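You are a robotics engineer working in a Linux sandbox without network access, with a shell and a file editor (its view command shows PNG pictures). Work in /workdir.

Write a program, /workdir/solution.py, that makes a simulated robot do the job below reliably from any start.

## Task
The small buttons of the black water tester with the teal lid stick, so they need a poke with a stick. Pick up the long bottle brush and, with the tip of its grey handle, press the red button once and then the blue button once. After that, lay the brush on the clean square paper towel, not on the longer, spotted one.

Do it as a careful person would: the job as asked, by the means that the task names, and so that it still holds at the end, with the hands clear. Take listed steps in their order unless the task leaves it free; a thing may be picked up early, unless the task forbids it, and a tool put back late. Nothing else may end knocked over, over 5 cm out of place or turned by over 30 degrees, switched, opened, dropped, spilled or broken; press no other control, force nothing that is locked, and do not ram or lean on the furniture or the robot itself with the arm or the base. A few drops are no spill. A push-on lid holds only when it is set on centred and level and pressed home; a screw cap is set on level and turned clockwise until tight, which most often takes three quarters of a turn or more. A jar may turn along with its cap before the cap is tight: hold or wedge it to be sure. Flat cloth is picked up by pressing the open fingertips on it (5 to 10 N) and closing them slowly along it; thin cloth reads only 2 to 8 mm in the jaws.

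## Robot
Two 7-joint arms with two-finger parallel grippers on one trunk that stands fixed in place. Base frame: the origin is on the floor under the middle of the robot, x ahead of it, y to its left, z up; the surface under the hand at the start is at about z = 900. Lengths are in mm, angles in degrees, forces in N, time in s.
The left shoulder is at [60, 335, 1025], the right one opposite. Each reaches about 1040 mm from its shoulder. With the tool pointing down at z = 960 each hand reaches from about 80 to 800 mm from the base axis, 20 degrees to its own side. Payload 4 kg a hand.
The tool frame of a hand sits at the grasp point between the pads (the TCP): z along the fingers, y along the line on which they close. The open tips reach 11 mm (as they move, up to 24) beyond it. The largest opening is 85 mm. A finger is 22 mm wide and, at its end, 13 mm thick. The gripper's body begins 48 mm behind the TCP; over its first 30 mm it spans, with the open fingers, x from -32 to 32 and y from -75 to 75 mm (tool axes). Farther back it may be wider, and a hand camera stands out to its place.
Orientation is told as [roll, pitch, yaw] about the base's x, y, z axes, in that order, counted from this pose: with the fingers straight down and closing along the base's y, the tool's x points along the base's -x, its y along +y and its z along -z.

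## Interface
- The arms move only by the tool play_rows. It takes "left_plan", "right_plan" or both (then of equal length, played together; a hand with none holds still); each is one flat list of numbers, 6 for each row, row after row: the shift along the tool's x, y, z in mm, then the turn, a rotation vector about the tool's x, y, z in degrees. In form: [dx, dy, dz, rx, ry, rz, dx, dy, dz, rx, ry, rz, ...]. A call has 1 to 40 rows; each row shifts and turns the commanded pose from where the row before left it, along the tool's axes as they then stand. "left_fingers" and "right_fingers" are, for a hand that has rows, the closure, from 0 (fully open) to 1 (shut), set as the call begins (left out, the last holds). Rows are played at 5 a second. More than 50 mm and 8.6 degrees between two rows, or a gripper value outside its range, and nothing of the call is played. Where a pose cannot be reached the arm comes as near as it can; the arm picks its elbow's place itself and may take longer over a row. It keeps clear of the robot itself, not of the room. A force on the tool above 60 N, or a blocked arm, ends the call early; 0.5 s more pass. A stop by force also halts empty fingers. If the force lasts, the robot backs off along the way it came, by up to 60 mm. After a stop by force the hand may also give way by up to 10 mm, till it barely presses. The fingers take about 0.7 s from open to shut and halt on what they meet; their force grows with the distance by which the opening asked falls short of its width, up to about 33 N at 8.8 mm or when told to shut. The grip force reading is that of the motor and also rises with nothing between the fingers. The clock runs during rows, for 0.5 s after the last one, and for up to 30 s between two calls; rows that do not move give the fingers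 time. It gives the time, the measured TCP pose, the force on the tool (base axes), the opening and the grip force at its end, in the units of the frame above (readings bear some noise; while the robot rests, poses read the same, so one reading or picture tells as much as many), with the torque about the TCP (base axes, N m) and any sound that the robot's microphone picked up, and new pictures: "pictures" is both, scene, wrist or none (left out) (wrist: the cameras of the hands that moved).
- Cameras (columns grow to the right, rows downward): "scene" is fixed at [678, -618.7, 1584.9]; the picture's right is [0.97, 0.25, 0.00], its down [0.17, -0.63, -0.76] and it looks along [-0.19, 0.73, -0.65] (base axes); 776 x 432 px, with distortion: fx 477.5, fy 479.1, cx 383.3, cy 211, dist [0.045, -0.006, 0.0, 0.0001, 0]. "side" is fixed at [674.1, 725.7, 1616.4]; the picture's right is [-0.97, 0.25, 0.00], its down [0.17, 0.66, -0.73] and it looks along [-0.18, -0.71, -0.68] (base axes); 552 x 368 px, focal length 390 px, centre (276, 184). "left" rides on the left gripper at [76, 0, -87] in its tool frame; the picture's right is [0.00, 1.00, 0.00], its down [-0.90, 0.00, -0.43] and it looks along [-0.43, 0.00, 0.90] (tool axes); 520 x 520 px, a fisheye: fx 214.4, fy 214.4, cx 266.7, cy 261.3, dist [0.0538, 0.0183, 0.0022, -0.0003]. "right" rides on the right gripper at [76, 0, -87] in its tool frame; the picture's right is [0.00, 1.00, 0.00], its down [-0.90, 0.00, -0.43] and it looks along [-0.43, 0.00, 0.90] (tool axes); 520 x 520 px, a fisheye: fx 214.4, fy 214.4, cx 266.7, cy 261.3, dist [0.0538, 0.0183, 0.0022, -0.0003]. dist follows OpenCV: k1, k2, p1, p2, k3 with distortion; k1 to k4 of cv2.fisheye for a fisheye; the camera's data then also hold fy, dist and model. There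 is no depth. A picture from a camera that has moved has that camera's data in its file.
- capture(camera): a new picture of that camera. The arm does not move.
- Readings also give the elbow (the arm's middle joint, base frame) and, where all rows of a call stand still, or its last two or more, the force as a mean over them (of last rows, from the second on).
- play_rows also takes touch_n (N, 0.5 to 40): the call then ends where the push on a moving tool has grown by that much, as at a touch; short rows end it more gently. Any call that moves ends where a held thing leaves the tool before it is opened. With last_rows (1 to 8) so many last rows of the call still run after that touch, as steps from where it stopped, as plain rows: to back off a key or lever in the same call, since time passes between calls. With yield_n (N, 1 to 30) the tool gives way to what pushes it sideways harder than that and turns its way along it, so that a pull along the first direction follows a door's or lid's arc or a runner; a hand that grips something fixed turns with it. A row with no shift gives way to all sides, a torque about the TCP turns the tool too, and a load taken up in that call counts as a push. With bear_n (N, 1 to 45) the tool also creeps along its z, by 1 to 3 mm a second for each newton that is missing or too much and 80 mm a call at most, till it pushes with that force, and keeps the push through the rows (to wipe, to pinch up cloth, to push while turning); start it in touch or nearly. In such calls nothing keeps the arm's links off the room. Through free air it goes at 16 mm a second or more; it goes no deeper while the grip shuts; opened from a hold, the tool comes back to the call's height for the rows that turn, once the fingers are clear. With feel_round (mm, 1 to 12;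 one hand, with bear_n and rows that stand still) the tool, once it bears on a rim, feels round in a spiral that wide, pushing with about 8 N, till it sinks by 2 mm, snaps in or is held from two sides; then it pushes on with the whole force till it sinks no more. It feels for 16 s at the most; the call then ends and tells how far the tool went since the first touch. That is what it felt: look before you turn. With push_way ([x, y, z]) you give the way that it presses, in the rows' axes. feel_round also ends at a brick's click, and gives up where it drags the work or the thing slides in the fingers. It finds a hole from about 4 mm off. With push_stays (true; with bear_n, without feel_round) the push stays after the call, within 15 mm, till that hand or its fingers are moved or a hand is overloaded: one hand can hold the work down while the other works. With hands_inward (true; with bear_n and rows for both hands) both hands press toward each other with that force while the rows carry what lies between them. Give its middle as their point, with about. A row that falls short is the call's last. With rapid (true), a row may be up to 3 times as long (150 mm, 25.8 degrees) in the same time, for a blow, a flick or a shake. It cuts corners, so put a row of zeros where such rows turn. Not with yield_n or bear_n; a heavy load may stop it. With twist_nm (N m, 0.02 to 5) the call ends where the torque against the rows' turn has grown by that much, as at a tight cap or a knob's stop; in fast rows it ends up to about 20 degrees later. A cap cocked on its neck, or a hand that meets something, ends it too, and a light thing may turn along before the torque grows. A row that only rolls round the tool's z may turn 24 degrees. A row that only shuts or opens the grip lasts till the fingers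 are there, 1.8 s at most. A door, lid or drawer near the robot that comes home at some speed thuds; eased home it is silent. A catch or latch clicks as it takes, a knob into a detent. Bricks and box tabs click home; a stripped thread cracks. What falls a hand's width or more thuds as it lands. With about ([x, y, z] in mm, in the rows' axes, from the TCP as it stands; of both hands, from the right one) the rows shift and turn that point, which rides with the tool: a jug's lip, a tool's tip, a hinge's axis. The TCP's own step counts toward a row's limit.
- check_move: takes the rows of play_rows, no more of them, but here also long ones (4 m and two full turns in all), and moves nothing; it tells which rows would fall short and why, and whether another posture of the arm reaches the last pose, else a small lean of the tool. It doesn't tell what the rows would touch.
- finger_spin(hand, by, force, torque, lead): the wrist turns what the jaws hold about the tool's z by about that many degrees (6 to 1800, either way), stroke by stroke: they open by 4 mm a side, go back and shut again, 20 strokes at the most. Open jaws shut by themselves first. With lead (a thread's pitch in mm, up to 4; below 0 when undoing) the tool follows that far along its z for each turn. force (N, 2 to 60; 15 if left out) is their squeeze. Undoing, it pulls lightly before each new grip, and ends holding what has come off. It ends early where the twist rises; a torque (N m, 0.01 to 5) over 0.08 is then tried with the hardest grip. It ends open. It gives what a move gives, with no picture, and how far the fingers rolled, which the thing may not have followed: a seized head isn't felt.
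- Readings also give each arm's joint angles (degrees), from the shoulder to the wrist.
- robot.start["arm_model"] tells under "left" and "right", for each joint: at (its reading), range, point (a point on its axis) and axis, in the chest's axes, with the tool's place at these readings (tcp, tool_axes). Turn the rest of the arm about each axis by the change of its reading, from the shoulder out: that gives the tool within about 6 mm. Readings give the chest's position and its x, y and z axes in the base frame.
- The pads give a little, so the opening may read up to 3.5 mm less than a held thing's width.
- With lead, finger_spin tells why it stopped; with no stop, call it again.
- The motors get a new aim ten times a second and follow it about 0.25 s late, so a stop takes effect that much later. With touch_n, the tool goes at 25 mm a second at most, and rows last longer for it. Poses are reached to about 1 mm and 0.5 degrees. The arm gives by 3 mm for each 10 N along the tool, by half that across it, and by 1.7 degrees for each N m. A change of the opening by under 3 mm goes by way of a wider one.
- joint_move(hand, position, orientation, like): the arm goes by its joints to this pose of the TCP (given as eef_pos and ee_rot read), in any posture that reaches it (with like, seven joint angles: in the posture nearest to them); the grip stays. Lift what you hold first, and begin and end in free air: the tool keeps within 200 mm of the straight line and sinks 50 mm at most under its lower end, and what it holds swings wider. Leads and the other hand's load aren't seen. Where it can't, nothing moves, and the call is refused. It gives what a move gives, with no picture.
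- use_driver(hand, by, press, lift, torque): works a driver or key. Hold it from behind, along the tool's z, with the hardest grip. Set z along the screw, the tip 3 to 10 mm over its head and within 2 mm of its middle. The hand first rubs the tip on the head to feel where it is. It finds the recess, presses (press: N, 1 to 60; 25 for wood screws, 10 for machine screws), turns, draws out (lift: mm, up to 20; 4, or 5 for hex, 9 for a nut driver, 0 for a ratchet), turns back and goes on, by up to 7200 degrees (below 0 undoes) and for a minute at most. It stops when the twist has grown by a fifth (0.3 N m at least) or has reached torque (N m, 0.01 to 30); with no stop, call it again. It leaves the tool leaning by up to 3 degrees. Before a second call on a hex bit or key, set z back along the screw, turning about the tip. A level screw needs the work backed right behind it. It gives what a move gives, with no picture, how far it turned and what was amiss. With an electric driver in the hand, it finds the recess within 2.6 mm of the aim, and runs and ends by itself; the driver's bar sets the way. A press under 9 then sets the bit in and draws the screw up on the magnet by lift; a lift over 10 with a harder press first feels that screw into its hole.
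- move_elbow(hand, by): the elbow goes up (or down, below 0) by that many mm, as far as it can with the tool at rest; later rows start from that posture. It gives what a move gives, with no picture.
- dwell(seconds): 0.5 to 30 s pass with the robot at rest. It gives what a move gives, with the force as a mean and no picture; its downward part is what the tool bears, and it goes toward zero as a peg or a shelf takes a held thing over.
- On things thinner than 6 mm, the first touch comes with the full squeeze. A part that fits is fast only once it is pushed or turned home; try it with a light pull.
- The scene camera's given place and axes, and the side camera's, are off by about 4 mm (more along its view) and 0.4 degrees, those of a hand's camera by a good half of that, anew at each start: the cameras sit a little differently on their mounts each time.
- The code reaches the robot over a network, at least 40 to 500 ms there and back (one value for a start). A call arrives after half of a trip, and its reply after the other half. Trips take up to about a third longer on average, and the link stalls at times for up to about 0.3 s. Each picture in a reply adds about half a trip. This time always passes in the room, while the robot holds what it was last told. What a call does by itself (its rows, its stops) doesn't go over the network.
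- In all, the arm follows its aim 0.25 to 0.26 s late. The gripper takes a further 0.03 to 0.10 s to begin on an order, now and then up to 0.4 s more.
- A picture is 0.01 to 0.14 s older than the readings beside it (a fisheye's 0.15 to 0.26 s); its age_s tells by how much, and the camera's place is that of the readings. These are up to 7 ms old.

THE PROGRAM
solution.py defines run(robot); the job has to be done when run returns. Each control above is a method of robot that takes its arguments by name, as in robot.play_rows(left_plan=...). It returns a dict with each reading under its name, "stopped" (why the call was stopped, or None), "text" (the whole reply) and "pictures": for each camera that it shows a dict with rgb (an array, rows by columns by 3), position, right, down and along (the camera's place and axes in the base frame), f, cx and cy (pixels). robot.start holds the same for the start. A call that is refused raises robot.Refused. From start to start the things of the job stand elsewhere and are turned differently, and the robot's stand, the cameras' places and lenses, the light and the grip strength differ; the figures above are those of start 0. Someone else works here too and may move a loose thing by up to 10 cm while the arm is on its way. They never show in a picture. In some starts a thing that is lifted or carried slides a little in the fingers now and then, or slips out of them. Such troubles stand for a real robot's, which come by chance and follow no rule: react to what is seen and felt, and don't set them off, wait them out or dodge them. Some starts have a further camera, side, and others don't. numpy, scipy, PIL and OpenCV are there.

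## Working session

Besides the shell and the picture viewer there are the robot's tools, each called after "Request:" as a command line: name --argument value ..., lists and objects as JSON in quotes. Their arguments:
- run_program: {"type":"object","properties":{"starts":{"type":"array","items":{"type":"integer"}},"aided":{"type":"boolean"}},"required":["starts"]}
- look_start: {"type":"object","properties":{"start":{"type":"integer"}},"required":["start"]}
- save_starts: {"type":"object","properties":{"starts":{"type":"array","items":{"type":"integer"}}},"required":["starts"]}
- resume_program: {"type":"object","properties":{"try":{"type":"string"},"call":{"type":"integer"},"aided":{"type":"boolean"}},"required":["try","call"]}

Start 0 reads:
clock: 0.0
left_eef_pos: [385.4, 250.3, 1175.8]
left_ee_rot: [0.0, 0.0, 0.0]
left_force: [0.4, 0.3, 0.0]
left_wrist_torque: [-0.02, -0.03, 0.0]
left_gripper_width: 85.1
left_gripper_force: 0.0
left_joint angles: [4.1, 3.5, -10.3, 79.2, 0.6, 97.4, 165.8]
left_elbow: [86.6, 337.4, 1448.2]
right_eef_pos: [366.1, -87.2, 1172.2]
right_ee_rot: [0.0, 0.0, 0.0]
right_force: [1.1, 0.7, 0.2]
right_wrist_torque: [0.01, 0.0, -0.04]
right_gripper_width: 85.0
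right_gripper_force: 0.0
right_joint angles: [38.4, 10.9, 0.2, 71.1, 0.0, 98.0, 141.8]
right_elbow: [126.3, -286.4, 1437.6]
chest position: [0.1, -0.0, 1024.8]
chest axes: [[1.0, -0.0002, 0.0], [0.0002, 1.0, 0.0], [0.0, 0.0, 1.0]]
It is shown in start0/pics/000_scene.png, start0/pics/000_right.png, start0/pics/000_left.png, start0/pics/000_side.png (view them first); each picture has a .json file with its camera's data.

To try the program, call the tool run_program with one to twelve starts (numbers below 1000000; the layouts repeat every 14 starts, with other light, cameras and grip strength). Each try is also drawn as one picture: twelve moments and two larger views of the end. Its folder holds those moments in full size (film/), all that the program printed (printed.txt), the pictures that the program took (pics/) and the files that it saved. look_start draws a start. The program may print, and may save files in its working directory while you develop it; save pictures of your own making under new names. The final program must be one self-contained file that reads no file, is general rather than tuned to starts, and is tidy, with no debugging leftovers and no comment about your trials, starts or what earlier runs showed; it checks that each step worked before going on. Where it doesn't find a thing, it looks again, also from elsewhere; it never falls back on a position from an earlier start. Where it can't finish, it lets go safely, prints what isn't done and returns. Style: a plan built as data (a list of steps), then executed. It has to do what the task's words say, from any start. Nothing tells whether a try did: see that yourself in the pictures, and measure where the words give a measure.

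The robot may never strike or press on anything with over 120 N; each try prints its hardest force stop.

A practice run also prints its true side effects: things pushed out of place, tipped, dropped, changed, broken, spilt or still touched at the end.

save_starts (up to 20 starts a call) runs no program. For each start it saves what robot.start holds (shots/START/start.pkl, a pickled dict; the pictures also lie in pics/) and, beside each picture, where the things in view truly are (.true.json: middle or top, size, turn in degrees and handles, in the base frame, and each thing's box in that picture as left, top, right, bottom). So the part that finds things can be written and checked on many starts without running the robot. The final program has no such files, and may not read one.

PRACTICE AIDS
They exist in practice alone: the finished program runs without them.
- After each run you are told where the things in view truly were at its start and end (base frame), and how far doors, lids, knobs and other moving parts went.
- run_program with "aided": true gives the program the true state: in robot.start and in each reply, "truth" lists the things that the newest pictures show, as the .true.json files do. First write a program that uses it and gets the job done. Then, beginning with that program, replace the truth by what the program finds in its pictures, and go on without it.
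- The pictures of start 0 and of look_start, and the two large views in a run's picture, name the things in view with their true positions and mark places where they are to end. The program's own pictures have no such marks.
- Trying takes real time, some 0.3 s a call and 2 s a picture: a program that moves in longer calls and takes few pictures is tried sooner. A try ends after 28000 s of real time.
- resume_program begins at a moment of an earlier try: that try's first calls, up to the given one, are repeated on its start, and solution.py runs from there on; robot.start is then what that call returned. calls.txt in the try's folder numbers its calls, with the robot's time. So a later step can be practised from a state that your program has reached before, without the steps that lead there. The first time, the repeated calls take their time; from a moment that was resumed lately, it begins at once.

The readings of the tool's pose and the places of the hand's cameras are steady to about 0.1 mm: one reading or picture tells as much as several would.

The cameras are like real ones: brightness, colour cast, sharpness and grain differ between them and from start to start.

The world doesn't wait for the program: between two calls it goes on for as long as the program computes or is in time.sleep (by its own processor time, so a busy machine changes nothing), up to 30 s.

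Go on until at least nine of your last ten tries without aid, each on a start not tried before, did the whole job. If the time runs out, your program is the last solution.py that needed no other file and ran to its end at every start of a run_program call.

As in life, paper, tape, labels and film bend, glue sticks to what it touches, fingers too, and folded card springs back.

```bash
cd /workdir; ls -laR . | head -50; for f in start0/pics/*.json; do echo $f; cat $f; echo; done; nproc; free -g; python -V; pip list 2>/dev/null
```

```text
.:
total 16
drwxr-xr-x  4 agent agent 4096 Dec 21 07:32 .
drwxr-xr-x 22 root  root  4096 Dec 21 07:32 ..
drwxr-xr-x  2 agent agent 4096 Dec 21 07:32 pics
drwxr-xr-x  3 agent agent 4096 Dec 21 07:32 start0

./pics:
total 8
drwxr-xr-x 2 agent agent 4096 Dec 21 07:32 .
drwxr-xr-x 4 agent agent 4096 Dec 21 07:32 ..

./start0:
total 12
drwxr-xr-x 3 agent agent 4096 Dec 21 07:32 .
drwxr-xr-x 4 agent agent 4096 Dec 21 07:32 ..
drwxr-xr-x 2 agent agent 4096 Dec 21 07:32 pics

./start0/pics:
total 1524
drwxr-xr-x 2 agent agent   4096 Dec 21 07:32 .
drwxr-xr-x 3 agent agent   4096 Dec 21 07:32 ..
-rw-r--r-- 1 agent agent    270 Jan  1  1970 000_left.json
-rw-r--r-- 1 agent agent 314134 Jan  1  1970 000_left.png
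-rw-r--r-- 1 agent agent    269 Jan  1  1970 000_right.json
-rw-r--r-- 1 agent agent 327552 Jan  1  1970 000_right.png
-rw-r--r-- 1 agent agent    269 Jan  1  1970 000_scene.json
-rw-r--r-- 1 agent agent 559484 Jan  1  1970 000_scene.png
-rw-r--r-- 1 agent agent    192 Jan  1  1970 000_side.json
-rw-r--r-- 1 agent agent 331142 Jan  1  1970 000_side.png
start0/pics/000_left.json
{"position": [309.8, 250.7, 1262.9], "right": [0.002, 1.0, -0.0003], "down": [0.9034, -0.0017, 0.4288], "along": [0.4288, -0.0011, -0.9034], "f": 214.4, "cx": 266.7, "cy": 261.3, "fy": 214.4, "dist": [0.0538, 0.0183, 0.0022, -0.0003], "model": "fisheye", "age_s": 0.189}
start0/pics/000_right.json
{"position": [290.4, -87.5, 1259.1], "right": [0.0021, 1.0, -0.0002], "down": [0.9033, -0.0017, 0.429], "along": [0.429, -0.0011, -0.9033], "f": 214.4, "cx": 266.7, "cy": 261.3, "fy": 214.4, "dist": [0.0538, 0.0183, 0.0022, -0.0003], "model": "fisheye", "age_s": 0.239}
start0/pics/000_scene.json
{"position": [678.0, -618.7, 1584.9], "right": [0.9671, 0.2543, 0.0], "down": [0.1654, -0.6288, -0.7598], "along": [-0.1932, 0.7348, -0.6502], "f": 477.5, "cx": 383.3, "cy": 211.0, "fy": 479.1, "dist": [0.045, -0.006, 0.0, 0.0001, 0], "model": "radial", "age_s": 0.054}
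start0/pics/000_side.json
{"position": [674.1, 725.7, 1616.4], "right": [-0.969, 0.2471, 0.0], "down": [0.1678, 0.658, -0.7341], "along": [-0.1814, -0.7113, -0.679], "f": 389.9, "cx": 276.0, "cy": 184.0, "age_s": 0.08}
2
               total        used        free      shared  buff/cache   available
Mem:               3           0           3           0           0           3
Swap:              0           0           0
Python 3.13.15
```

View /workdir/start0/pics/000_scene.png

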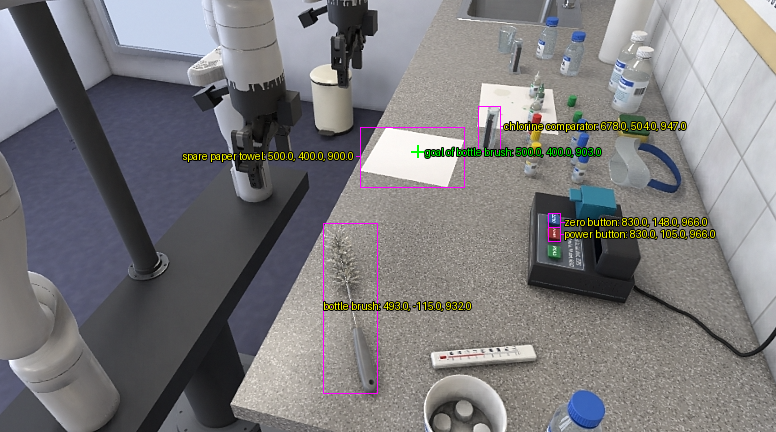

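View /workdir/start0/pics/000_right.png

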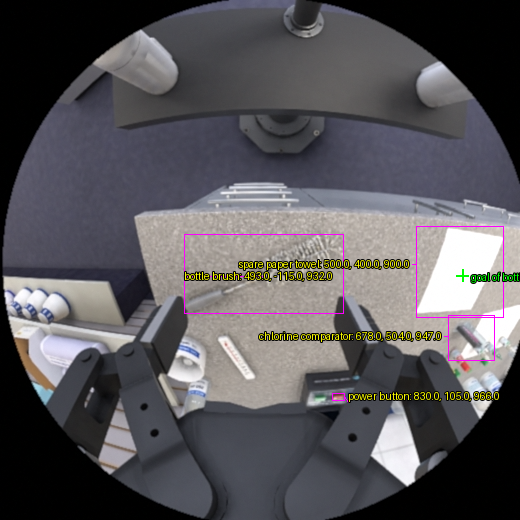

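View /workdir/start0/pics/000_left.png

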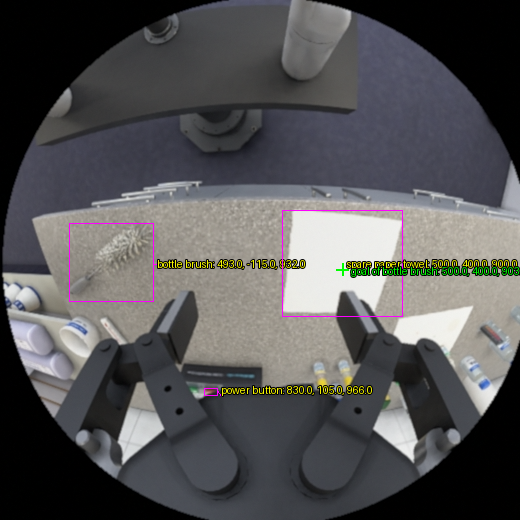

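View /workdir/start0/pics/000_side.png

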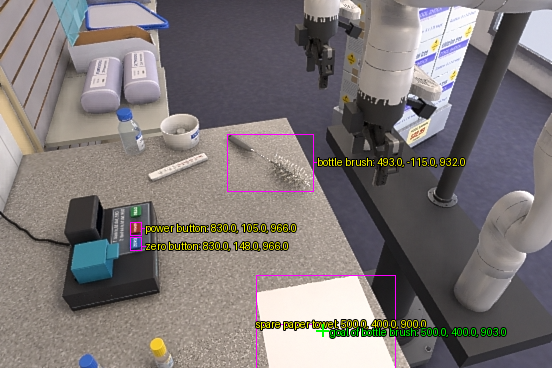

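Request:
save_starts --starts '[0,1,2,3,4,5,6,7,8,9,10,11,12,13,14,15,16,17,18,19]'

```text
shots/0: start.pkl, pics/000_scene.true.json, pics/000_right.true.json, pics/000_left.true.json, pics/000_side.true.json
shots/1: start.pkl, pics/000_scene.true.json, pics/000_right.true.json, pics/000_left.true.json, pics/000_side.true.json
shots/2: start.pkl, pics/000_scene.true.json, pics/000_right.true.json, pics/000_left.true.json, pics/000_side.true.json
shots/3: start.pkl, pics/000_scene.true.json, pics/000_right.true.json, pics/000_left.true.json, pics/000_side.true.json
shots/4: start.pkl, pics/000_scene.true.json, pics/000_right.true.json, pics/000_left.true.json, pics/000_side.true.json
shots/5: start.pkl, pics/000_scene.true.json, pics/000_right.true.json, pics/000_left.true.json, pics/000_side.true.json
shots/6: start.pkl, pics/000_scene.true.json, pics/000_right.true.json, pics/000_left.true.json, pics/000_side.true.json
shots/7: start.pkl, pics/000_scene.true.json, pics/000_right.true.json, pics/000_left.true.json, pics/000_side.true.json
shots/8: start.pkl, pics/000_scene.true.json, pics/000_right.true.json, pics/000_left.true.json, pics/000_side.true.json
shots/9: start.pkl, pics/000_scene.true.json, pics/000_right.true.json, pics/000_left.true.json, pics/000_side.true.json
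shots/10: start.pkl, pics/000_scene.true.json, pics/000_right.true.json, pics/000_left.true.json, pics/000_side.true.json
shots/11: start.pkl, pics/000_scene.true.json, pics/000_right.true.json, pics/000_left.true.json, pics/000_side.true.json
shots/12: start.pkl, pics/000_scene.true.json, pics/000_right.true.json, pics/000_left.true.json, pics/000_side.true.json
shots/13: start.pkl, pics/000_scene.true.json, pics/000_right.true.json, pics/000_left.true.json, pics/000_side.true.json
shots/14: start.pkl, pics/000_scene.true.json, pics/000_right.true.json, pics/000_left.true.json, pics/000_side.true.json
shots/15: start.pkl, pics/000_scene.true.json, pics/000_right.true.json, pics/000_left.true.json, pics/000_side.true.json
shots/16: start.pkl, pics/000_scene.true.json, pics/000_right.true.json, pics/000_left.true.json, pics/000_side.true.json
shots/17: start.pkl, pics/000_scene.true.json, pics/000_right.true.json, pics/000_left.true.json, pics/000_side.true.json
shots/18: start.pkl, pics/000_scene.true.json, pics/000_right.true.json, pics/000_left.true.json, pics/000_side.true.json
shots/19: start.pkl, pics/000_scene.true.json, pics/000_right.true.json, pics/000_left.true.json, pics/000_side.true.json
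```

```bash
cd /workdir; ls -R shots/0; cat shots/0/pics/*.true.json; python -c "
import pickle,pprint
s=pickle.load(open('shots/0/start.pkl','rb'))
for k,v in s.items():
    if k=='pictures':
        for c,p in v.items(): print(c,{a:(b if a!='rgb' else b.shape) for a,b in p.items()})
    else: print(k); pprint.pprint(v,width=200)
"; python -c "
import cv2,scipy,numpy,PIL;print(cv2.__version__,scipy.__version__,numpy.__version__,PIL.__version__)
import matplotlib"
```

```text
shots/0:
pics
start.pkl

shots/0/pics:
000_left.json
000_left.png
000_left.true.json
000_right.json
000_right.png
000_right.true.json
000_scene.json
000_scene.png
000_scene.true.json
000_side.json
000_side.png
000_side.true.json
{"time_s": 0.0, "things": [{"name": "bottle brush", "centre": [493.0, -115.0, 932.0], "size": [328.0, 58.0, 65.0], "yaw": 119.0, "tilt": 0, "foot_top_z": [900.0, 965.0], "handles": [[545.0, -215.0, 913.0]], "box": [69, 223, 153, 301]}, {"name": "power button", "centre": [830.0, 105.0, 966.0], "handles": [[830.0, 105.0, 969.0]], "moves": "slides", "axis": [0.0, 0.0, -1.0], "now": -0.0, "shut_open": [0.0, 3.0], "box": [204, 388, 217, 395]}, {"name": "zero button", "centre": [830.0, 148.0, 966.0], "handles": [[830.0, 148.0, 969.0]], "moves": "slides", "axis": [0.0, 0.0, -1.0], "now": -0.0, "shut_open": [0.0, 3.0]}, {"name": "spare paper towel", "centre": [500.0, 400.0, 900.0], "corners": [[616.0, 504.0, 900.0], [396.0, 516.0, 900.0], [384.0, 296.0, 900.0], [604.0, 284.0, 900.0]], "top_z": 900.0, "box": [282, 210, 402, 316]}, {"name": "chlorine comparator", "centre": [678.0, 504.0, 947.0], "size": [68.0, 38.0, 94.0], "yaw": -96.0, "tilt": 0, "foot_top_z": [900.0, 994.0]}]}{"time_s": 0.0, "things": [{"name": "bottle brush", "centre": [493.0, -115.0, 932.0], "size": [328.0, 58.0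, 65.0], "yaw": 119.0, "tilt": 0, "foot_top_z": [900.0, 965.0], "handles": [[545.0, -215.0, 913.0]], "box": [184, 234, 343, 313]}, {"name": "power button", "centre": [830.0, 105.0, 966.0], "handles": [[830.0, 105.0, 969.0]], "moves": "slides", "axis": [0.0, 0.0, -1.0], "now": -0.0, "shut_open": [0.0, 3.0], "box": [332, 393, 344, 400]}, {"name": "zero button", "centre": [830.0, 148.0, 966.0], "handles": [[830.0, 148.0, 969.0]], "moves": "slides", "axis": [0.0, 0.0, -1.0], "now": -0.0, "shut_open": [0.0, 3.0]}, {"name": "spare paper towel", "centre": [500.0, 400.0, 900.0], "corners": [[616.0, 504.0, 900.0], [396.0, 516.0, 900.0], [384.0, 296.0, 900.0], [604.0, 284.0, 900.0]], "top_z": 900.0, "box": [416, 226, 503, 317]}, {"name": "chlorine comparator", "centre": [678.0, 504.0, 947.0], "size": [68.0, 38.0, 94.0], "yaw": -96.0, "tilt": 0, "foot_top_z": [900.0, 994.0], "box": [448, 315, 494, 360]}]}{"time_s": 0.0, "things": [{"name": "bottle brush", "centre": [493.0, -115.0, 932.0], "size": [328.0, 58.0, 65.0], "yaw": 119.0, "tilt": 0, "foot_top_z": [900.0, 965.0], "handles": [[545.0, -215.0, 913.0]], "box": [323, 223, 377, 393]}, {"name": "power button", "centre": [830.0, 105.0, 966.0], "handles": [[830.0, 105.0, 969.0]], "moves": "slides", "axis": [0.0, 0.0, -1.0], "now": -0.0, "shut_open": [0.0, 3.0], "box": [548, 227, 560, 241]}, {"name": "zero button", "centre": [830.0, 148.0, 966.0], "handles": [[830.0, 148.0, 969.0]], "moves": "slides", "axis": [0.0, 0.0, -1.0], "now": -0.0, "shut_open": [0.0, 3.0], "box": [548, 213, 560, 227]}, {"name": "spare paper towel", "centre": [500.0, 400.0, 900.0], "corners": [[616.0, 504.0, 900.0], [396.0, 516.0, 900.0], [384.0, 296.0, 900.0], [604.0, 284.0, 900.0]], "top_z": 900.0, "box": [360, 127, 464, 187]}, {"name": "chlorine comparator",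 "centre": [678.0, 504.0, 947.0], "size": [68.0, 38.0, 94.0], "yaw": -96.0, "tilt": 0, "foot_top_z": [900.0, 994.0], "box": [478, 106, 500, 151]}]}{"time_s": 0.0, "things": [{"name": "bottle brush", "centre": [493.0, -115.0, 932.0], "size": [328.0, 58.0, 65.0], "yaw": 119.0, "tilt": 0, "foot_top_z": [900.0, 965.0], "handles": [[545.0, -215.0, 913.0]], "box": [227, 134, 313, 191]}, {"name": "power button", "centre": [830.0, 105.0, 966.0], "handles": [[830.0, 105.0, 969.0]], "moves": "slides", "axis": [0.0, 0.0, -1.0], "now": -0.0, "shut_open": [0.0, 3.0], "box": [130, 222, 141, 235]}, {"name": "zero button", "centre": [830.0, 148.0, 966.0], "handles": [[830.0, 148.0, 969.0]], "moves": "slides", "axis": [0.0, 0.0, -1.0], "now": -0.0, "shut_open": [0.0, 3.0], "box": [130, 237, 141, 250]}, {"name": "spare paper towel", "centre": [500.0, 400.0, 900.0], "corners": [[616.0, 504.0, 900.0], [396.0, 516.0, 900.0], [384.0, 296.0, 900.0], [604.0, 284.0, 900.0]], "top_z": 900.0, "box": [256, 275, 395, 368]}, {"name": "chlorine comparator", "centre": [678.0, 504.0, 947.0], "size": [68.0, 38.0, 94.0], "yaw": -96.0, "tilt": 0, "foot_top_z": [900.0, 994.0]}]}stopped
None
text
('clock: 0.0\n'
 'left_eef_pos: [385.4, 250.3, 1175.8]\n'
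 'left_ee_rot: [0.0, 0.0, 0.0]\n'
 'left_force: [0.4, 0.3, 0.0]\n'
 'left_wrist_torque: [-0.02, -0.03, 0.0]\n'
 'left_gripper_width: 85.1\n'
 'left_gripper_force: 0.0\n'
 'left_joint angles: [4.1, 3.5, -10.3, 79.2, 0.6, 97.4, 165.8]\n'
 'left_elbow: [86.6, 337.4, 1448.2]\n'
 'right_eef_pos: [366.1, -87.2, 1172.2]\n'
 'right_ee_rot: [0.0, 0.0, 0.0]\n'
 'right_force: [1.1, 0.7, 0.2]\n'
 'right_wrist_torque: [0.01, 0.0, -0.04]\n'
 'right_gripper_width: 85.0\n'
 'right_gripper_force: 0.0\n'
 'right_joint angles: [38.4, 10.9, 0.2, 71.1, 0.0, 98.0, 141.8]\n'
 'right_elbow: [126.3, -286.4, 1437.6]\n'
 'chest position: [0.1, -0.0, 1024.8]\n'
 'chest axes: [[1.0, -0.0002, 0.0], [0.0002, 1.0, 0.0], [0.0, 0.0, 1.0]]')
clock
0.0
left_eef_pos
[385.4, 250.3, 1175.8]
left_ee_rot
[0.0, 0.0, 0.0]
left_force
[0.4, 0.3, 0.0]
left_wrist_torque
[-0.02, -0.03, 0.0]
left_gripper_width
85.1
left_gripper_force
0.0
left_joint angles
[4.1, 3.5, -10.3, 79.2, 0.6, 97.4, 165.8]
left_elbow
[86.6, 337.4, 1448.2]
right_eef_pos
[366.1, -87.2, 1172.2]
right_ee_rot
[0.0, 0.0, 0.0]
right_force
[1.1, 0.7, 0.2]
right_wrist_torque
[0.01, 0.0, -0.04]
right_gripper_width
85.0
right_gripper_force
0.0
right_joint angles
[38.4, 10.9, 0.2, 71.1, 0.0, 98.0, 141.8]
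right_elbow
[126.3, -286.4, 1437.6]
chest position
[0.1, -0.0, 1024.8]
chest axes
[[1.0, -0.0002, 0.0], [0.0002, 1.0, 0.0], [0.0, 0.0, 1.0]]
scene {'position': array([ 678. , -618.7, 1584.9]), 'right': array([0.9671, 0.2543, 0.    ]), 'down': array([ 0.1654, -0.6288, -0.7598]), 'along': array([-0.1932,  0.7348, -0.6502]), 'f': 477.5, 'cx': 383.3, 'cy': 211.0, 'fy': 479.1, 'dist': array([ 0.045 , -0.006 ,  0.    ,  0.0001,  0.    ]), 'model': 'radial', 'age_s': 0.054, 'rgb': (432, 776, 3)}
right {'position': array([ 290.4,  -87.5, 1259.1]), 'right': array([ 2.1e-03,  1.0e+00, -2.0e-04]), 'down': array([ 0.9033, -0.0017,  0.429 ]), 'along': array([ 0.429 , -0.0011, -0.9033]), 'f': 214.4, 'cx': 266.7, 'cy': 261.3, 'fy': 214.4, 'dist': array([ 0.0538,  0.0183,  0.0022, -0.0003]), 'model': 'fisheye', 'age_s': 0.239, 'rgb': (520, 520, 3)}
left {'position': array([ 309.8,  250.7, 1262.9]), 'right': array([ 2.e-03,  1.e+00, -3.e-04]), 'down': array([ 0.9034, -0.0017,  0.4288]), 'along': array([ 0.4288, -0.0011, -0.9034]), 'f': 214.4, 'cx': 266.7, 'cy': 261.3, 'fy': 214.4, 'dist': array([ 0.0538,  0.0183,  0.0022, -0.0003]), 'model': 'fisheye', 'age_s': 0.189, 'rgb': (520, 520, 3)}
side {'position': array([ 674.1,  725.7, 1616.4]), 'right': array([-0.969 ,  0.2471,  0.    ]), 'down': array([ 0.1678,  0.658 , -0.7341]), 'along': array([-0.1814, -0.7113, -0.679 ]), 'f': 389.9, 'cx': 276.0, 'cy': 184.0, 'age_s': 0.08, 'rgb': (368, 552, 3)}
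arm_model
{'left': {'at': [4.07, 3.53, -10.27, 79.18, 0.63, 97.36, 165.77],
          'axis': [[0.0, 0.0, -1.0], [0.071, 0.9975, 0.0], [0.0614, -0.0044, 0.9981], [0.2475, 0.9688, -0.011], [0.9613, -0.2441, 0.128], [0.2461, 0.9692, 0.0], [0.0, 0.0, -1.0]],
          'point': [[60.0, 330.0, -128.4], [60.4, 335.4, 0.0], [73.7, 340.8, 210.0], [85.1, 333.7, 420.0], [283.9, 276.7, 446.8], [385.6, 250.6, 460.3], [385.6, 250.5, 292.9]],
          'range': [[-175.0, 175.0], [-126.0, 126.0], [-175.0, 175.0], [2.0, 145.0], [-175.0, 175.0], [-117.0, 117.0], [-175.0, 175.0]],
          'slides': [False, False, False, False, False, False, False],
          'tcp': [385.6, 250.5, 150.8],
          'tool_axes': [[-1.0, 0.0003, 0.0], [0.0003, 1.0, 0.0], [0.0, 0.0, -1.0]]},
 'right': {'at': [38.38, 10.88, 0.17, 71.14, -0.04, 97.98, 141.76],
           'axis': [[0.0, 0.0, 1.0], [-0.6209, 0.7839, 0.0], [-0.1479, -0.1172, -0.982], [-0.6186, 0.7857, -0.0006], [-0.778, -0.6127, -0.1388], [-0.6187, 0.7856, 0.0001], [0.0001, 0.0, 1.0]],
           'point': [[60.0, -330.0, -128.4], [63.3, -334.2, 0.0], [98.4, -314.6, 206.6], [125.6, -284.9, 413.2], [283.8, -152.2, 442.1], [366.1, -87.1, 456.8], [366.0, -87.0, 289.4]],
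           'range': [[-175.0, 175.0], [-126.0, 126.0], [-175.0, 175.0], [2.0, 145.0], [-175.0, 175.0], [-117.0, 117.0], [-175.0, 175.0]],
           'slides': [False, False, False, False, False, False, False],
           'tcp': [366.0, -87.0, 147.3],
           'tool_axes': [[-1.0, 0.0003, 0.0001], [0.0003, 1.0, 0.0], [-0.0001, 0.0, -1.0]]}}
4.12.0 1.16.1 2.3.5 12.3.0Traceback (most recent call last):
  File "<string>", line 3, in <module>
    import matplotlib
ModuleNotFoundError: No module named 'matplotlib'
```

```bash
cd /workdir; cat > tab.py <<'E'
import pickle,json,glob,sys,numpy as np,cv2
for i in range(20):
    s=pickle.load(open(f'shots/{i}/start.pkl','rb'))
    T={}
    for f in glob.glob(f'shots/{i}/pics/*.true.json'):
        for t in json.load(open(f))['things']: T[t['name']]=t
    print(i,list(s['pictures']),s['left_eef_pos'],s['right_eef_pos'],s['left_ee_rot'],s['right_ee_rot'],s['chest position'],s['chest axes'][0], s['pictures']['scene']['position'],s['pictures']['scene']['rgb'].shape)
    for n,t in T.items(): print('    ',n,{k:v for k,v in t.items() if k in('centre','size','yaw','handles','corners')})
ims=[]
for i in range(14):
    s=pickle.load(open(f'shots/{i}/start.pkl','rb'))
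    im=cv2.resize(s['pictures']['scene']['rgb'][...,::-1],(776,432)); cv2.putText(im,str(i),(10,30),0,1,(0,255,255),2); ims.append(im)
ims+= [ims[0]*0]*4
for k in range(3):
    a=ims[k*6:k*6+6]
    cv2.imwrite(f'm{k}.png',np.vstack([np.hstack(a[j*2:j*2+2]) for j in range(3)]))
E
python tab.py
```

```text
0 ['scene', 'right', 'left', 'side'] [385.4, 250.3, 1175.8] [366.1, -87.2, 1172.2] [0.0, 0.0, 0.0] [0.0, 0.0, 0.0] [0.1, -0.0, 1024.8] [1.0, -0.0002, 0.0] [ 678.  -618.7 1584.9] (432, 776, 3)
     bottle brush {'centre': [493.0, -115.0, 932.0], 'size': [328.0, 58.0, 65.0], 'yaw': 119.0, 'handles': [[545.0, -215.0, 913.0]]}
     power button {'centre': [830.0, 105.0, 966.0], 'handles': [[830.0, 105.0, 969.0]]}
     zero button {'centre': [830.0, 148.0, 966.0], 'handles': [[830.0, 148.0, 969.0]]}
     spare paper towel {'centre': [500.0, 400.0, 900.0], 'corners': [[616.0, 504.0, 900.0], [396.0, 516.0, 900.0], [384.0, 296.0, 900.0], [604.0, 284.0, 900.0]]}
     chlorine comparator {'centre': [678.0, 504.0, 947.0], 'size': [68.0, 38.0, 94.0], 'yaw': -96.0}
1 ['scene', 'right', 'left', 'side'] [275.9, 255.9, 1248.7] [458.7, -29.3, 1161.4] [0.0, 0.0, 0.0] [0.0, 0.0, 0.0] [0.1, 0.1, 1024.9] [1.0, -0.0002, 0.0] [ 796.1  669.4 1666.3] (432, 776, 3)
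     bottle brush {'centre': [490.0, 163.0, 932.0], 'size': [328.0, 58.0, 65.0], 'yaw': 175.0, 'handles': [[602.0, 151.0, 913.0]]}
     power button {'centre': [830.0, 105.0, 966.0], 'handles': [[830.0, 105.0, 969.0]]}
     zero button {'centre': [830.0, 148.0, 966.0], 'handles': [[830.0, 148.0, 969.0]]}
     spare paper towel {'centre': [500.0, 400.0, 900.0], 'corners': [[616.0, 504.0, 900.0], [396.0, 516.0, 900.0], [384.0, 296.0, 900.0], [604.0, 284.0, 900.0]]}
     pool thermometer {'centre': [793.0, -100.0, 907.0], 'size': [26.0, 170.0, 14.0], 'yaw': -70.0}
     read button {'centre': [830.0, 55.0, 966.0], 'handles': [[830.0, 55.0, 969.0]]}
     chlorine tablet {'centre': [745.0, -230.0, 911.0], 'size': [26.0, 26.0, 15.0], 'yaw': -90.0}
     tablet tub {'centre': [773.0, -230.0, 930.0], 'size': [112.0, 109.0, 60.0], 'yaw': -90.0}
2 ['scene', 'right', 'left', 'side'] [418.2, 190.7, 1129.2] [353.8, -127.8, 1151.0] [0.0, 0.0, 0.0] [0.0, 0.0, 0.0] [0.0, -0.1, 1024.8] [1.0, -0.0002, 0.0] [ 813.8 -878.2 1845.7] (432, 776, 3)
     bottle brush {'centre': [568.0, -117.0, 932.0], 'size': [328.0, 58.0, 65.0], 'yaw': 83.0, 'handles': [[551.0, -228.0, 913.0]]}
     power button {'centre': [880.0, 55.0, 966.0], 'handles': [[880.0, 55.0, 969.0]]}
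     zero button {'centre': [880.0, 98.0, 966.0], 'handles': [[880.0, 98.0, 969.0]]}
     spare paper towel {'centre': [550.0, 350.0, 900.0], 'corners': [[666.0, 454.0, 900.0], [446.0, 466.0, 900.0], [434.0, 246.0, 900.0], [654.0, 234.0, 900.0]]}
     chlorine comparator {'centre': [728.0, 454.0, 947.0], 'size': [68.0, 38.0, 94.0], 'yaw': -96.0}
3 ['scene', 'right', 'left', 'side'] [357.2, 289.5, 1175.9] [374.7, -32.5, 1181.5] [0.0, -0.1, -0.1] [0.0, 0.0, 0.0] [-0.1, 0.0, 1024.9] [1.0, -0.0002, 0.0] [ 872.3  681.3 1601.2] (432, 776, 3)
     bottle brush {'centre': [589.0, 140.0, 932.0], 'size': [328.0, 58.0, 65.0], 'yaw': -159.0, 'handles': [[695.0, 177.0, 913.0]]}
     power button {'centre': [830.0, 55.0, 966.0], 'handles': [[830.0, 55.0, 969.0]]}
     zero button {'centre': [830.0, 98.0, 966.0], 'handles': [[830.0, 98.0, 969.0]]}
     spare paper towel {'centre': [500.0, 350.0, 900.0], 'corners': [[616.0, 454.0, 900.0], [396.0, 466.0, 900.0], [384.0, 246.0, 900.0], [604.0, 234.0, 900.0]]}
     chlorine comparator {'centre': [678.0, 454.0, 947.0], 'size': [68.0, 38.0, 94.0], 'yaw': -96.0}
4 ['scene', 'right', 'left', 'side'] [347.0, 301.9, 1160.0] [459.0, -31.9, 1165.4] [0.0, 0.0, 0.0] [0.1, -0.1, 0.0] [-0.0, 0.0, 1024.6] [1.0, -0.0002, 0.0] [ 802.8  747.9 1546. ] (432, 776, 3)
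     bottle brush {'centre': [485.0, -58.0, 932.0], 'size': [328.0, 58.0, 65.0], 'yaw': 115.0, 'handles': [[529.0, -161.0, 913.0]]}
     power button {'centre': [780.0, 155.0, 966.0], 'handles': [[780.0, 155.0, 969.0]]}
     zero button {'centre': [780.0, 198.0, 966.0], 'handles': [[780.0, 198.0, 969.0]]}
     spare paper towel {'centre': [450.0, 450.0, 900.0], 'corners': [[566.0, 554.0, 900.0], [346.0, 566.0, 900.0], [334.0, 346.0, 900.0], [554.0, 334.0, 900.0]]}
     chlorine tablet {'centre': [753.0, -180.0, 911.0], 'size': [26.0, 26.0, 15.0], 'yaw': -90.0}
     pool thermometer {'centre': [745.0, -50.0, 907.0], 'size': [26.0, 170.0, 14.0], 'yaw': -70.0}
     tablet tub {'centre': [725.0, -180.0, 930.0], 'size': [112.0, 109.0, 60.0], 'yaw': -90.0}
     read button {'centre': [780.0, 105.0, 966.0], 'handles': [[780.0, 105.0, 969.0]]}
     chlorine comparator {'centre': [628.0, 554.0, 947.0], 'size': [68.0, 38.0, 94.0], 'yaw': -96.0}
     top right test bench drawer {'centre': [651.0, -63.0, 769.0], 'handles': [[320.0, -63.0, 787.0]]}
5 ['scene', 'right', 'left', 'side'] [388.8, 430.0, 1174.7] [459.0, 23.3, 1160.8] [0.0, 0.0, 0.0] [0.0, 0.0, 0.0] [-0.0, -0.2, 1024.9] [1.0, -0.0002, 0.0] [ 963.5  168.8 1737.1] (432, 776, 3)
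     bottle brush {'centre': [455.0, 165.0, 932.0], 'size': [328.0, 58.0, 65.0], 'yaw': 28.0, 'handles': [[355.0, 115.0, 913.0]]}
     power button {'centre': [780.0, 155.0, 966.0], 'handles': [[780.0, 155.0, 969.0]]}
     zero button {'centre': [780.0, 198.0, 966.0], 'handles': [[780.0, 198.0, 969.0]]}
     spare paper towel {'centre': [450.0, 450.0, 900.0], 'corners': [[566.0, 554.0, 900.0], [346.0, 566.0, 900.0], [334.0, 346.0, 900.0], [554.0, 334.0, 900.0]]}
     pool thermometer {'centre': [680.0, -4.0, 907.0], 'size': [26.0, 170.0, 14.0], 'yaw': -70.0}
     chlorine tablet {'centre': [688.0, -134.0, 911.0], 'size': [26.0, 26.0, 15.0], 'yaw': -90.0}
     tablet tub {'centre': [660.0, -134.0, 930.0], 'size': [112.0, 109.0, 60.0], 'yaw': -90.0}
     chlorine comparator {'centre': [628.0, 554.0, 947.0], 'size': [68.0, 38.0, 94.0], 'yaw': -96.0}
     read button {'centre': [780.0, 105.0, 966.0], 'handles': [[780.0, 105.0, 969.0]]}
     spare sample bottle cap {'centre': [800.0, -124.0, 1023.0], 'size': [39.0, 39.0, 16.0], 'yaw': -84.0}
     yellow dropper cap {'centre': [740.0, 510.0, 971.0], 'size': [21.0, 21.0, 27.0], 'yaw': -82.0}
     spare sample bottle {'centre': [800.0, -124.0, 964.0], 'size': [58.0, 58.0, 128.0], 'yaw': -84.0}
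6 ['scene', 'right', 'left', 'side'] [353.4, 294.4, 1150.8] [374.9, -30.7, 1129.0] [0.0, 0.0, 0.0] [0.0, -0.1, 0.1] [0.1, -0.0, 1024.9] [1.0, -0.0002, 0.0] [ 776.8 -299.4 1675. ] (432, 776, 3)
     bottle brush {'centre': [519.0, 183.0, 932.0], 'size': [328.0, 58.0, 65.0], 'yaw': -21.0, 'handles': [[415.0, 226.0, 913.0]]}
     power button {'centre': [830.0, 105.0, 966.0], 'handles': [[830.0, 105.0, 969.0]]}
     zero button {'centre': [830.0, 148.0, 966.0], 'handles': [[830.0, 148.0, 969.0]]}
     spare paper towel {'centre': [500.0, 400.0, 900.0], 'corners': [[616.0, 504.0, 900.0], [396.0, 516.0, 900.0], [384.0, 296.0, 900.0], [604.0, 284.0, 900.0]]}
     pool thermometer {'centre': [704.0, -100.0, 907.0], 'size': [26.0, 170.0, 14.0], 'yaw': -70.0}
     chlorine tablet {'centre': [712.0, -230.0, 911.0], 'size': [26.0, 26.0, 15.0], 'yaw': -90.0}
     tablet tub {'centre': [684.0, -230.0, 930.0], 'size': [112.0, 109.0, 60.0], 'yaw': -90.0}
     chlorine comparator {'centre': [678.0, 504.0, 947.0], 'size': [68.0, 38.0, 94.0], 'yaw': -96.0}
7 ['scene', 'right', 'left', 'side'] [350.6, 297.3, 1208.9] [451.4, -88.9, 1129.0] [0.0, 0.0, 0.0] [0.0, 0.0, 0.0] [-0.1, -0.0, 1024.9] [1.0, -0.0002, 0.0] [ 859.  -276.1 1694.3] (432, 776, 3)
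     bottle brush {'centre': [543.0, 133.0, 932.0], 'size': [328.0, 58.0, 65.0], 'yaw': 173.0, 'handles': [[654.0, 116.0, 913.0]]}
     power button {'centre': [830.0, 55.0, 966.0], 'handles': [[830.0, 55.0, 969.0]]}
     zero button {'centre': [830.0, 98.0, 966.0], 'handles': [[830.0, 98.0, 969.0]]}
     spare paper towel {'centre': [500.0, 350.0, 900.0], 'corners': [[616.0, 454.0, 900.0], [396.0, 466.0, 900.0], [384.0, 246.0, 900.0], [604.0, 234.0, 900.0]]}
     pool thermometer {'centre': [730.0, -178.0, 907.0], 'size': [26.0, 170.0, 14.0], 'yaw': -70.0}
     tablet tub {'centre': [710.0, -308.0, 930.0], 'size': [112.0, 109.0, 60.0], 'yaw': -90.0}
     chlorine tablet {'centre': [710.0, -336.0, 911.0], 'size': [26.0, 26.0, 15.0], 'yaw': -90.0}
     read button {'centre': [830.0, 5.0, 966.0], 'handles': [[830.0, 5.0, 969.0]]}
     top right test bench drawer {'centre': [701.0, -163.0, 769.0], 'handles': [[370.0, -163.0, 787.0]]}
     chlorine comparator {'centre': [678.0, 454.0, 947.0], 'size': [68.0, 38.0, 94.0], 'yaw': -96.0}
8 ['scene', 'right', 'left', 'side'] [449.5, 430.2, 1129.1] [375.7, -16.0, 1246.9] [0.0, 0.0, 0.0] [0.0, 0.0, 0.0] [-0.1, -0.0, 1024.7] [1.0, -0.0002, 0.0] [ 942.  -250.8 1647. ] (432, 776, 3)
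     bottle brush {'centre': [570.0, 185.0, 932.0], 'size': [328.0, 58.0, 65.0], 'yaw': 11.0, 'handles': [[459.0, 166.0, 912.0]]}
     power button {'centre': [880.0, 105.0, 966.0], 'handles': [[880.0, 105.0, 969.0]]}
     zero button {'centre': [880.0, 148.0, 966.0], 'handles': [[880.0, 148.0, 969.0]]}
     spare paper towel {'centre': [550.0, 400.0, 900.0], 'corners': [[666.0, 504.0, 900.0], [446.0, 516.0, 900.0], [434.0, 296.0, 900.0], [654.0, 284.0, 900.0]]}
     chlorine comparator {'centre': [728.0, 504.0, 947.0], 'size': [68.0, 38.0, 94.0], 'yaw': -96.0}
     yellow dropper cap {'centre': [840.0, 390.0, 971.0], 'size': [21.0, 21.0, 27.0], 'yaw': -85.0}
     red dropper cap {'centre': [840.0, 530.0, 971.0], 'size': [21.0, 21.0, 27.0], 'yaw': -79.0}
     dpd buffer dropper {'centre': [840.0, 460.0, 940.0], 'size': [26.0, 26.0, 81.0], 'yaw': -82.0}
     dpd dye dropper {'centre': [840.0, 390.0, 940.0], 'size': [26.0, 26.0, 81.0], 'yaw': -85.0}
     phenol red dropper {'centre': [840.0, 530.0, 940.0], 'size': [26.0, 26.0, 81.0], 'yaw': -79.0}
9 ['scene', 'right', 'left', 'side'] [313.9, 207.4, 1222.3] [370.4, -66.3, 1181.9] [0.0, 0.0, 0.0] [0.0, 0.0, 0.0] [0.0, -0.0, 1024.9] [1.0, -0.0002, 0.0] [ 616.5  625.6 1713.2] (432, 776, 3)
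     bottle brush {'centre': [469.0, -58.0, 932.0], 'size': [328.0, 58.0, 65.0], 'yaw': 102.0, 'handles': [[488.0, -169.0, 913.0]]}
     power button {'centre': [780.0, 105.0, 966.0], 'handles': [[780.0, 105.0, 969.0]]}
     zero button {'centre': [780.0, 148.0, 966.0], 'handles': [[780.0, 148.0, 969.0]]}
     spare paper towel {'centre': [450.0, 400.0, 900.0], 'corners': [[566.0, 504.0, 900.0], [346.0, 516.0, 900.0], [334.0, 296.0, 900.0], [554.0, 284.0, 900.0]]}
     chlorine tablet {'centre': [645.0, -230.0, 911.0], 'size': [26.0, 26.0, 15.0], 'yaw': -90.0}
     pool thermometer {'centre': [637.0, -100.0, 907.0], 'size': [26.0, 170.0, 14.0], 'yaw': -70.0}
     tablet tub {'centre': [617.0, -230.0, 930.0], 'size': [112.0, 109.0, 60.0], 'yaw': -90.0}
     spare sample bottle cap {'centre': [757.0, -220.0, 1023.0], 'size': [39.0, 39.0, 16.0], 'yaw': -84.0}
10 ['scene', 'right', 'left', 'side'] [382.6, 254.7, 1167.4] [371.6, -58.7, 1129.2] [0.0, 0.0, 0.0] [0.0, 0.0, 0.0] [-0.2, -0.1, 1024.8] [1.0, -0.0002, 0.0] [ 828.  -344.3 1662.7] (432, 776, 3)
     bottle brush {'centre': [410.0, 12.0, 932.0], 'size': [328.0, 58.0, 65.0], 'yaw': -84.0, 'handles': [[401.0, 124.0, 913.0]]}
     power button {'centre': [780.0, 55.0, 966.0], 'handles': [[780.0, 55.0, 969.0]]}
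     zero button {'centre': [780.0, 98.0, 966.0], 'handles': [[780.0, 98.0, 969.0]]}
     spare paper towel {'centre': [450.0, 350.0, 900.0], 'corners': [[566.0, 454.0, 900.0], [346.0, 466.0, 900.0], [334.0, 246.0, 900.0], [554.0, 234.0, 900.0]]}
     chlorine comparator {'centre': [628.0, 454.0, 947.0], 'size': [68.0, 38.0, 94.0], 'yaw': -96.0}
     yellow dropper cap {'centre': [740.0, 410.0, 971.0], 'size': [21.0, 21.0, 27.0], 'yaw': -82.0}
     dpd dye dropper {'centre': [740.0, 340.0, 940.0], 'size': [26.0, 26.0, 81.0], 'yaw': -85.0}
     pool thermometer {'centre': [743.0, -150.0, 907.0], 'size': [26.0, 170.0, 14.0], 'yaw': -70.0}
     read button {'centre': [780.0, 5.0, 966.0], 'handles': [[780.0, 5.0, 969.0]]}
     chlorine tablet {'centre': [695.0, -280.0, 911.0], 'size': [26.0, 26.0, 15.0], 'yaw': -90.0}
11 ['scene', 'right', 'left', 'side'] [305.0, 220.2, 1221.9] [434.9, -149.2, 1128.9] [0.0, 0.0, 0.0] [0.0, 0.0, 0.0] [-0.0, -0.0, 1024.9] [1.0, -0.0002, 0.0] [ 690.4  732.  1567.2] (432, 776, 3)
     bottle brush {'centre': [518.0, -93.0, 932.0], 'size': [328.0, 58.0, 65.0], 'yaw': -162.0, 'handles': [[626.0, -61.0, 913.0]]}
     power button {'centre': [830.0, 55.0, 966.0], 'handles': [[830.0, 55.0, 969.0]]}
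     zero button {'centre': [830.0, 98.0, 966.0], 'handles': [[830.0, 98.0, 969.0]]}
     spare paper towel {'centre': [500.0, 350.0, 900.0], 'corners': [[616.0, 454.0, 900.0], [396.0, 466.0, 900.0], [384.0, 246.0, 900.0], [604.0, 234.0, 900.0]]}
     tablet tub {'centre': [760.0, -280.0, 930.0], 'size': [112.0, 109.0, 60.0], 'yaw': -90.0}
     pool thermometer {'centre': [780.0, -150.0, 907.0], 'size': [26.0, 170.0, 14.0], 'yaw': -70.0}
     chlorine tablet {'centre': [788.0, -280.0, 911.0], 'size': [26.0, 26.0, 15.0], 'yaw': -90.0}
     top right test bench drawer {'centre': [701.0, -163.0, 769.0], 'handles': [[370.0, -163.0, 787.0]]}
12 ['scene', 'right', 'left', 'side'] [390.9, 241.8, 1156.0] [360.0, -109.9, 1206.4] [0.0, 0.0, 0.0] [0.0, 0.0, 0.0] [0.0, 0.2, 1024.9] [1.0, -0.0002, 0.0] [1060.8  590.9 1526.1] (432, 776, 3)
     bottle brush {'centre': [652.0, 56.0, 932.0], 'size': [328.0, 58.0, 65.0], 'yaw': -7.0, 'handles': [[541.0, 73.0, 913.0]]}
     power button {'centre': [880.0, 55.0, 966.0], 'handles': [[880.0, 55.0, 969.0]]}
     zero button {'centre': [880.0, 98.0, 966.0], 'handles': [[880.0, 98.0, 969.0]]}
     spare paper towel {'centre': [550.0, 350.0, 900.0], 'corners': [[666.0, 454.0, 900.0], [446.0, 466.0, 900.0], [434.0, 246.0, 900.0], [654.0, 234.0, 900.0]]}
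13 ['scene', 'right', 'left', 'side'] [371.9, 270.2, 1173.6] [451.3, -88.1, 1128.9] [0.0, 0.0, 0.0] [0.0, 0.0, 0.0] [-0.2, -0.0, 1024.7] [1.0, -0.0002, 0.0] [ 622.8  675.  1681.8] (432, 776, 3)
     bottle brush {'centre': [583.0, -4.0, 932.0], 'size': [328.0, 58.0, 65.0], 'yaw': -168.0, 'handles': [[693.0, 16.0, 913.0]]}
     power button {'centre': [830.0, 105.0, 966.0], 'handles': [[830.0, 105.0, 969.0]]}
     zero button {'centre': [830.0, 148.0, 966.0], 'handles': [[830.0, 148.0, 969.0]]}
     spare paper towel {'centre': [500.0, 400.0, 900.0], 'corners': [[616.0, 504.0, 900.0], [396.0, 516.0, 900.0], [384.0, 296.0, 900.0], [604.0, 284.0, 900.0]]}
     pool thermometer {'centre': [730.0, -138.0, 907.0], 'size': [26.0, 170.0, 14.0], 'yaw': -70.0}
     chlorine tablet {'centre': [738.0, -268.0, 911.0], 'size': [26.0, 26.0, 15.0], 'yaw': -90.0}
     tablet tub {'centre': [710.0, -268.0, 930.0], 'size': [112.0, 109.0, 60.0], 'yaw': -90.0}
     read button {'centre': [830.0, 55.0, 966.0], 'handles': [[830.0, 55.0, 969.0]]}
     top right test bench drawer {'centre': [701.0, -113.0, 769.0], 'handles': [[370.0, -113.0, 787.0]]}
     spare sample bottle cap {'centre': [850.0, -258.0, 1023.0], 'size': [39.0, 39.0, 16.0], 'yaw': -84.0}
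     chlorine comparator {'centre': [678.0, 504.0, 947.0], 'size': [68.0, 38.0, 94.0], 'yaw': -96.0}
14 ['scene', 'right', 'left', 'side'] [444.0, 313.5, 1129.1] [437.9, -139.4, 1129.1] [0.0, -0.1, 0.0] [0.0, 0.0, 0.0] [0.1, -0.1, 1024.7] [1.0, 0.0, 0.0] [ 953.4 -512.1 1572.5] (432, 776, 3)
     bottle brush {'centre': [493.0, -115.0, 932.0], 'size': [328.0, 58.0, 65.0], 'yaw': 119.0, 'handles': [[545.0, -215.0, 913.0]]}
     power button {'centre': [830.0, 105.0, 966.0], 'handles': [[830.0, 105.0, 969.0]]}
     zero button {'centre': [830.0, 148.0, 966.0], 'handles': [[830.0, 148.0, 969.0]]}
     spare paper towel {'centre': [500.0, 400.0, 900.0], 'corners': [[616.0, 504.0, 900.0], [396.0, 516.0, 900.0], [384.0, 296.0, 900.0], [604.0, 284.0, 900.0]]}
     chlorine comparator {'centre': [678.0, 504.0, 947.0], 'size': [68.0, 38.0, 94.0], 'yaw': -96.0}
     pool thermometer {'centre': [730.0, -156.0, 907.0], 'size': [26.0, 170.0, 14.0], 'yaw': -70.0}
     tablet tub {'centre': [710.0, -286.0, 930.0], 'size': [112.0, 109.0, 60.0], 'yaw': -90.0}
     yellow dropper cap {'centre': [790.0, 460.0, 971.0], 'size': [21.0, 21.0, 27.0], 'yaw': -82.0}
     chlorine tablet {'centre': [738.0, -286.0, 911.0], 'size': [26.0, 26.0, 15.0], 'yaw': -90.0}
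     dpd dye dropper {'centre': [790.0, 390.0, 940.0], 'size': [26.0, 26.0, 81.0], 'yaw': -85.0}
     dpd buffer dropper {'centre': [790.0, 460.0, 940.0], 'size': [26.0, 26.0, 81.0], 'yaw': -82.0}
     red dropper cap {'centre': [790.0, 530.0, 971.0], 'size': [21.0, 21.0, 27.0], 'yaw': -79.0}
     spare sample bottle cap {'centre': [850.0, -276.0, 1023.0], 'size': [39.0, 39.0, 16.0], 'yaw': -84.0}
     top right test bench drawer {'centre': [701.0, -113.0, 769.0], 'handles': [[370.0, -113.0, 787.0]]}
15 ['scene', 'right', 'left', 'side'] [298.1, 229.4, 1245.6] [373.5, -45.7, 1234.2] [0.0, 0.0, 0.0] [0.0, 0.0, 0.0] [0.1, 0.1, 1024.8] [1.0, -0.0002, 0.0] [1025.   619.  1540.1] (432, 776, 3)
     bottle brush {'centre': [490.0, 163.0, 932.0], 'size': [328.0, 58.0, 65.0], 'yaw': 175.0, 'handles': [[602.0, 151.0, 913.0]]}
     power button {'centre': [830.0, 105.0, 966.0], 'handles': [[830.0, 105.0, 969.0]]}
     zero button {'centre': [830.0, 148.0, 966.0], 'handles': [[830.0, 148.0, 969.0]]}
     spare paper towel {'centre': [500.0, 400.0, 900.0], 'corners': [[616.0, 504.0, 900.0], [396.0, 516.0, 900.0], [384.0, 296.0, 900.0], [604.0, 284.0, 900.0]]}
16 ['scene', 'right', 'left', 'side'] [337.2, 166.7, 1199.3] [342.7, -536.1, 1149.6] [0.0, 0.0, 0.0] [0.0, 0.0, 0.0] [0.0, -0.1, 1024.6] [1.0, -0.0002, 0.0] [ 890.5 -736.  1732.6] (432, 776, 3)
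     bottle brush {'centre': [568.0, -117.0, 932.0], 'size': [328.0, 58.0, 65.0], 'yaw': 83.0, 'handles': [[551.0, -228.0, 913.0]]}
     power button {'centre': [880.0, 55.0, 966.0], 'handles': [[880.0, 55.0, 969.0]]}
     zero button {'centre': [880.0, 98.0, 966.0], 'handles': [[880.0, 98.0, 969.0]]}
     spare paper towel {'centre': [550.0, 350.0, 900.0], 'corners': [[666.0, 454.0, 900.0], [446.0, 466.0, 900.0], [434.0, 246.0, 900.0], [654.0, 234.0, 900.0]]}
17 ['scene', 'right', 'left', 'side'] [367.1, 276.9, 1209.6] [373.5, -45.2, 1129.0] [0.0, 0.0, 0.0] [0.0, 0.0, 0.0] [0.1, 0.0, 1024.7] [1.0, -0.0002, 0.0] [ 894.5 -373.  1580.5] (432, 776, 3)
     bottle brush {'centre': [589.0, 140.0, 932.0], 'size': [328.0, 58.0, 65.0], 'yaw': -159.0, 'handles': [[695.0, 177.0, 913.0]]}
     power button {'centre': [830.0, 55.0, 966.0], 'handles': [[830.0, 55.0, 969.0]]}
     zero button {'centre': [830.0, 98.0, 966.0], 'handles': [[830.0, 98.0, 969.0]]}
     spare paper towel {'centre': [500.0, 350.0, 900.0], 'corners': [[616.0, 454.0, 900.0], [396.0, 466.0, 900.0], [384.0, 246.0, 900.0], [604.0, 234.0, 900.0]]}
     chlorine comparator {'centre': [678.0, 454.0, 947.0], 'size': [68.0, 38.0, 94.0], 'yaw': -96.0}
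18 ['scene', 'right', 'left', 'side'] [382.8, 254.9, 1129.0] [376.1, -9.0, 1129.2] [0.0, 0.0, 0.0] [0.0, 0.0, 0.0] [0.1, -0.0, 1024.7] [1.0, -0.0002, 0.0] [ 964.4  621.6 1565.5] (432, 776, 3)
     bottle brush {'centre': [485.0, -58.0, 932.0], 'size': [328.0, 58.0, 65.0], 'yaw': 115.0, 'handles': [[529.0, -161.0, 913.0]]}
     power button {'centre': [780.0, 155.0, 966.0], 'handles': [[780.0, 155.0, 969.0]]}
     zero button {'centre': [780.0, 198.0, 966.0], 'handles': [[780.0, 198.0, 969.0]]}
     spare paper towel {'centre': [450.0, 450.0, 900.0], 'corners': [[566.0, 554.0, 900.0], [346.0, 566.0, 900.0], [334.0, 346.0, 900.0], [554.0, 334.0, 900.0]]}
     chlorine tablet {'centre': [725.0, -152.0, 911.0], 'size': [26.0, 26.0, 15.0], 'yaw': -90.0}
     chlorine comparator {'centre': [628.0, 554.0, 947.0], 'size': [68.0, 38.0, 94.0], 'yaw': -96.0}
     yellow dropper cap {'centre': [740.0, 440.0, 971.0], 'size': [21.0, 21.0, 27.0], 'yaw': -85.0}
     pool thermometer {'centre': [745.0, -50.0, 907.0], 'size': [26.0, 170.0, 14.0], 'yaw': -70.0}
     tablet tub {'centre': [725.0, -180.0, 930.0], 'size': [112.0, 109.0, 60.0], 'yaw': -90.0}
     dpd dye dropper {'centre': [740.0, 440.0, 940.0], 'size': [26.0, 26.0, 81.0], 'yaw': -85.0}
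19 ['scene', 'right', 'left', 'side'] [359.8, 407.2, 1182.1] [375.9, 3.9, 1129.3] [0.0, 0.0, 0.0] [0.1, 0.0, 0.0] [-0.1, 0.1, 1024.8] [1.0, 0.0, 0.0] [ 657.1  729.2 1690.1] (432, 776, 3)
     bottle brush {'centre': [455.0, 165.0, 932.0], 'size': [328.0, 58.0, 65.0], 'yaw': 28.0, 'handles': [[355.0, 115.0, 913.0]]}
     power button {'centre': [780.0, 155.0, 966.0], 'handles': [[780.0, 155.0, 969.0]]}
     zero button {'centre': [780.0, 198.0, 966.0], 'handles': [[780.0, 198.0, 969.0]]}
     spare paper towel {'centre': [450.0, 450.0, 900.0], 'corners': [[566.0, 554.0, 900.0], [346.0, 566.0, 900.0], [334.0, 346.0, 900.0], [554.0, 334.0, 900.0]]}
     chlorine tablet {'centre': [688.0, -134.0, 911.0], 'size': [26.0, 26.0, 15.0], 'yaw': -90.0}
     pool thermometer {'centre': [680.0, -4.0, 907.0], 'size': [26.0, 170.0, 14.0], 'yaw': -70.0}
     tablet tub {'centre': [660.0, -134.0, 930.0], 'size': [112.0, 109.0, 60.0], 'yaw': -90.0}
     chlorine comparator {'centre': [628.0, 554.0, 947.0], 'size': [68.0, 38.0, 94.0], 'yaw': -96.0}
     yellow dropper cap {'centre': [740.0, 510.0, 971.0], 'size': [21.0, 21.0, 27.0], 'yaw': -82.0}
     read button {'centre': [780.0, 105.0, 966.0], 'handles': [[780.0, 105.0, 969.0]]}
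```

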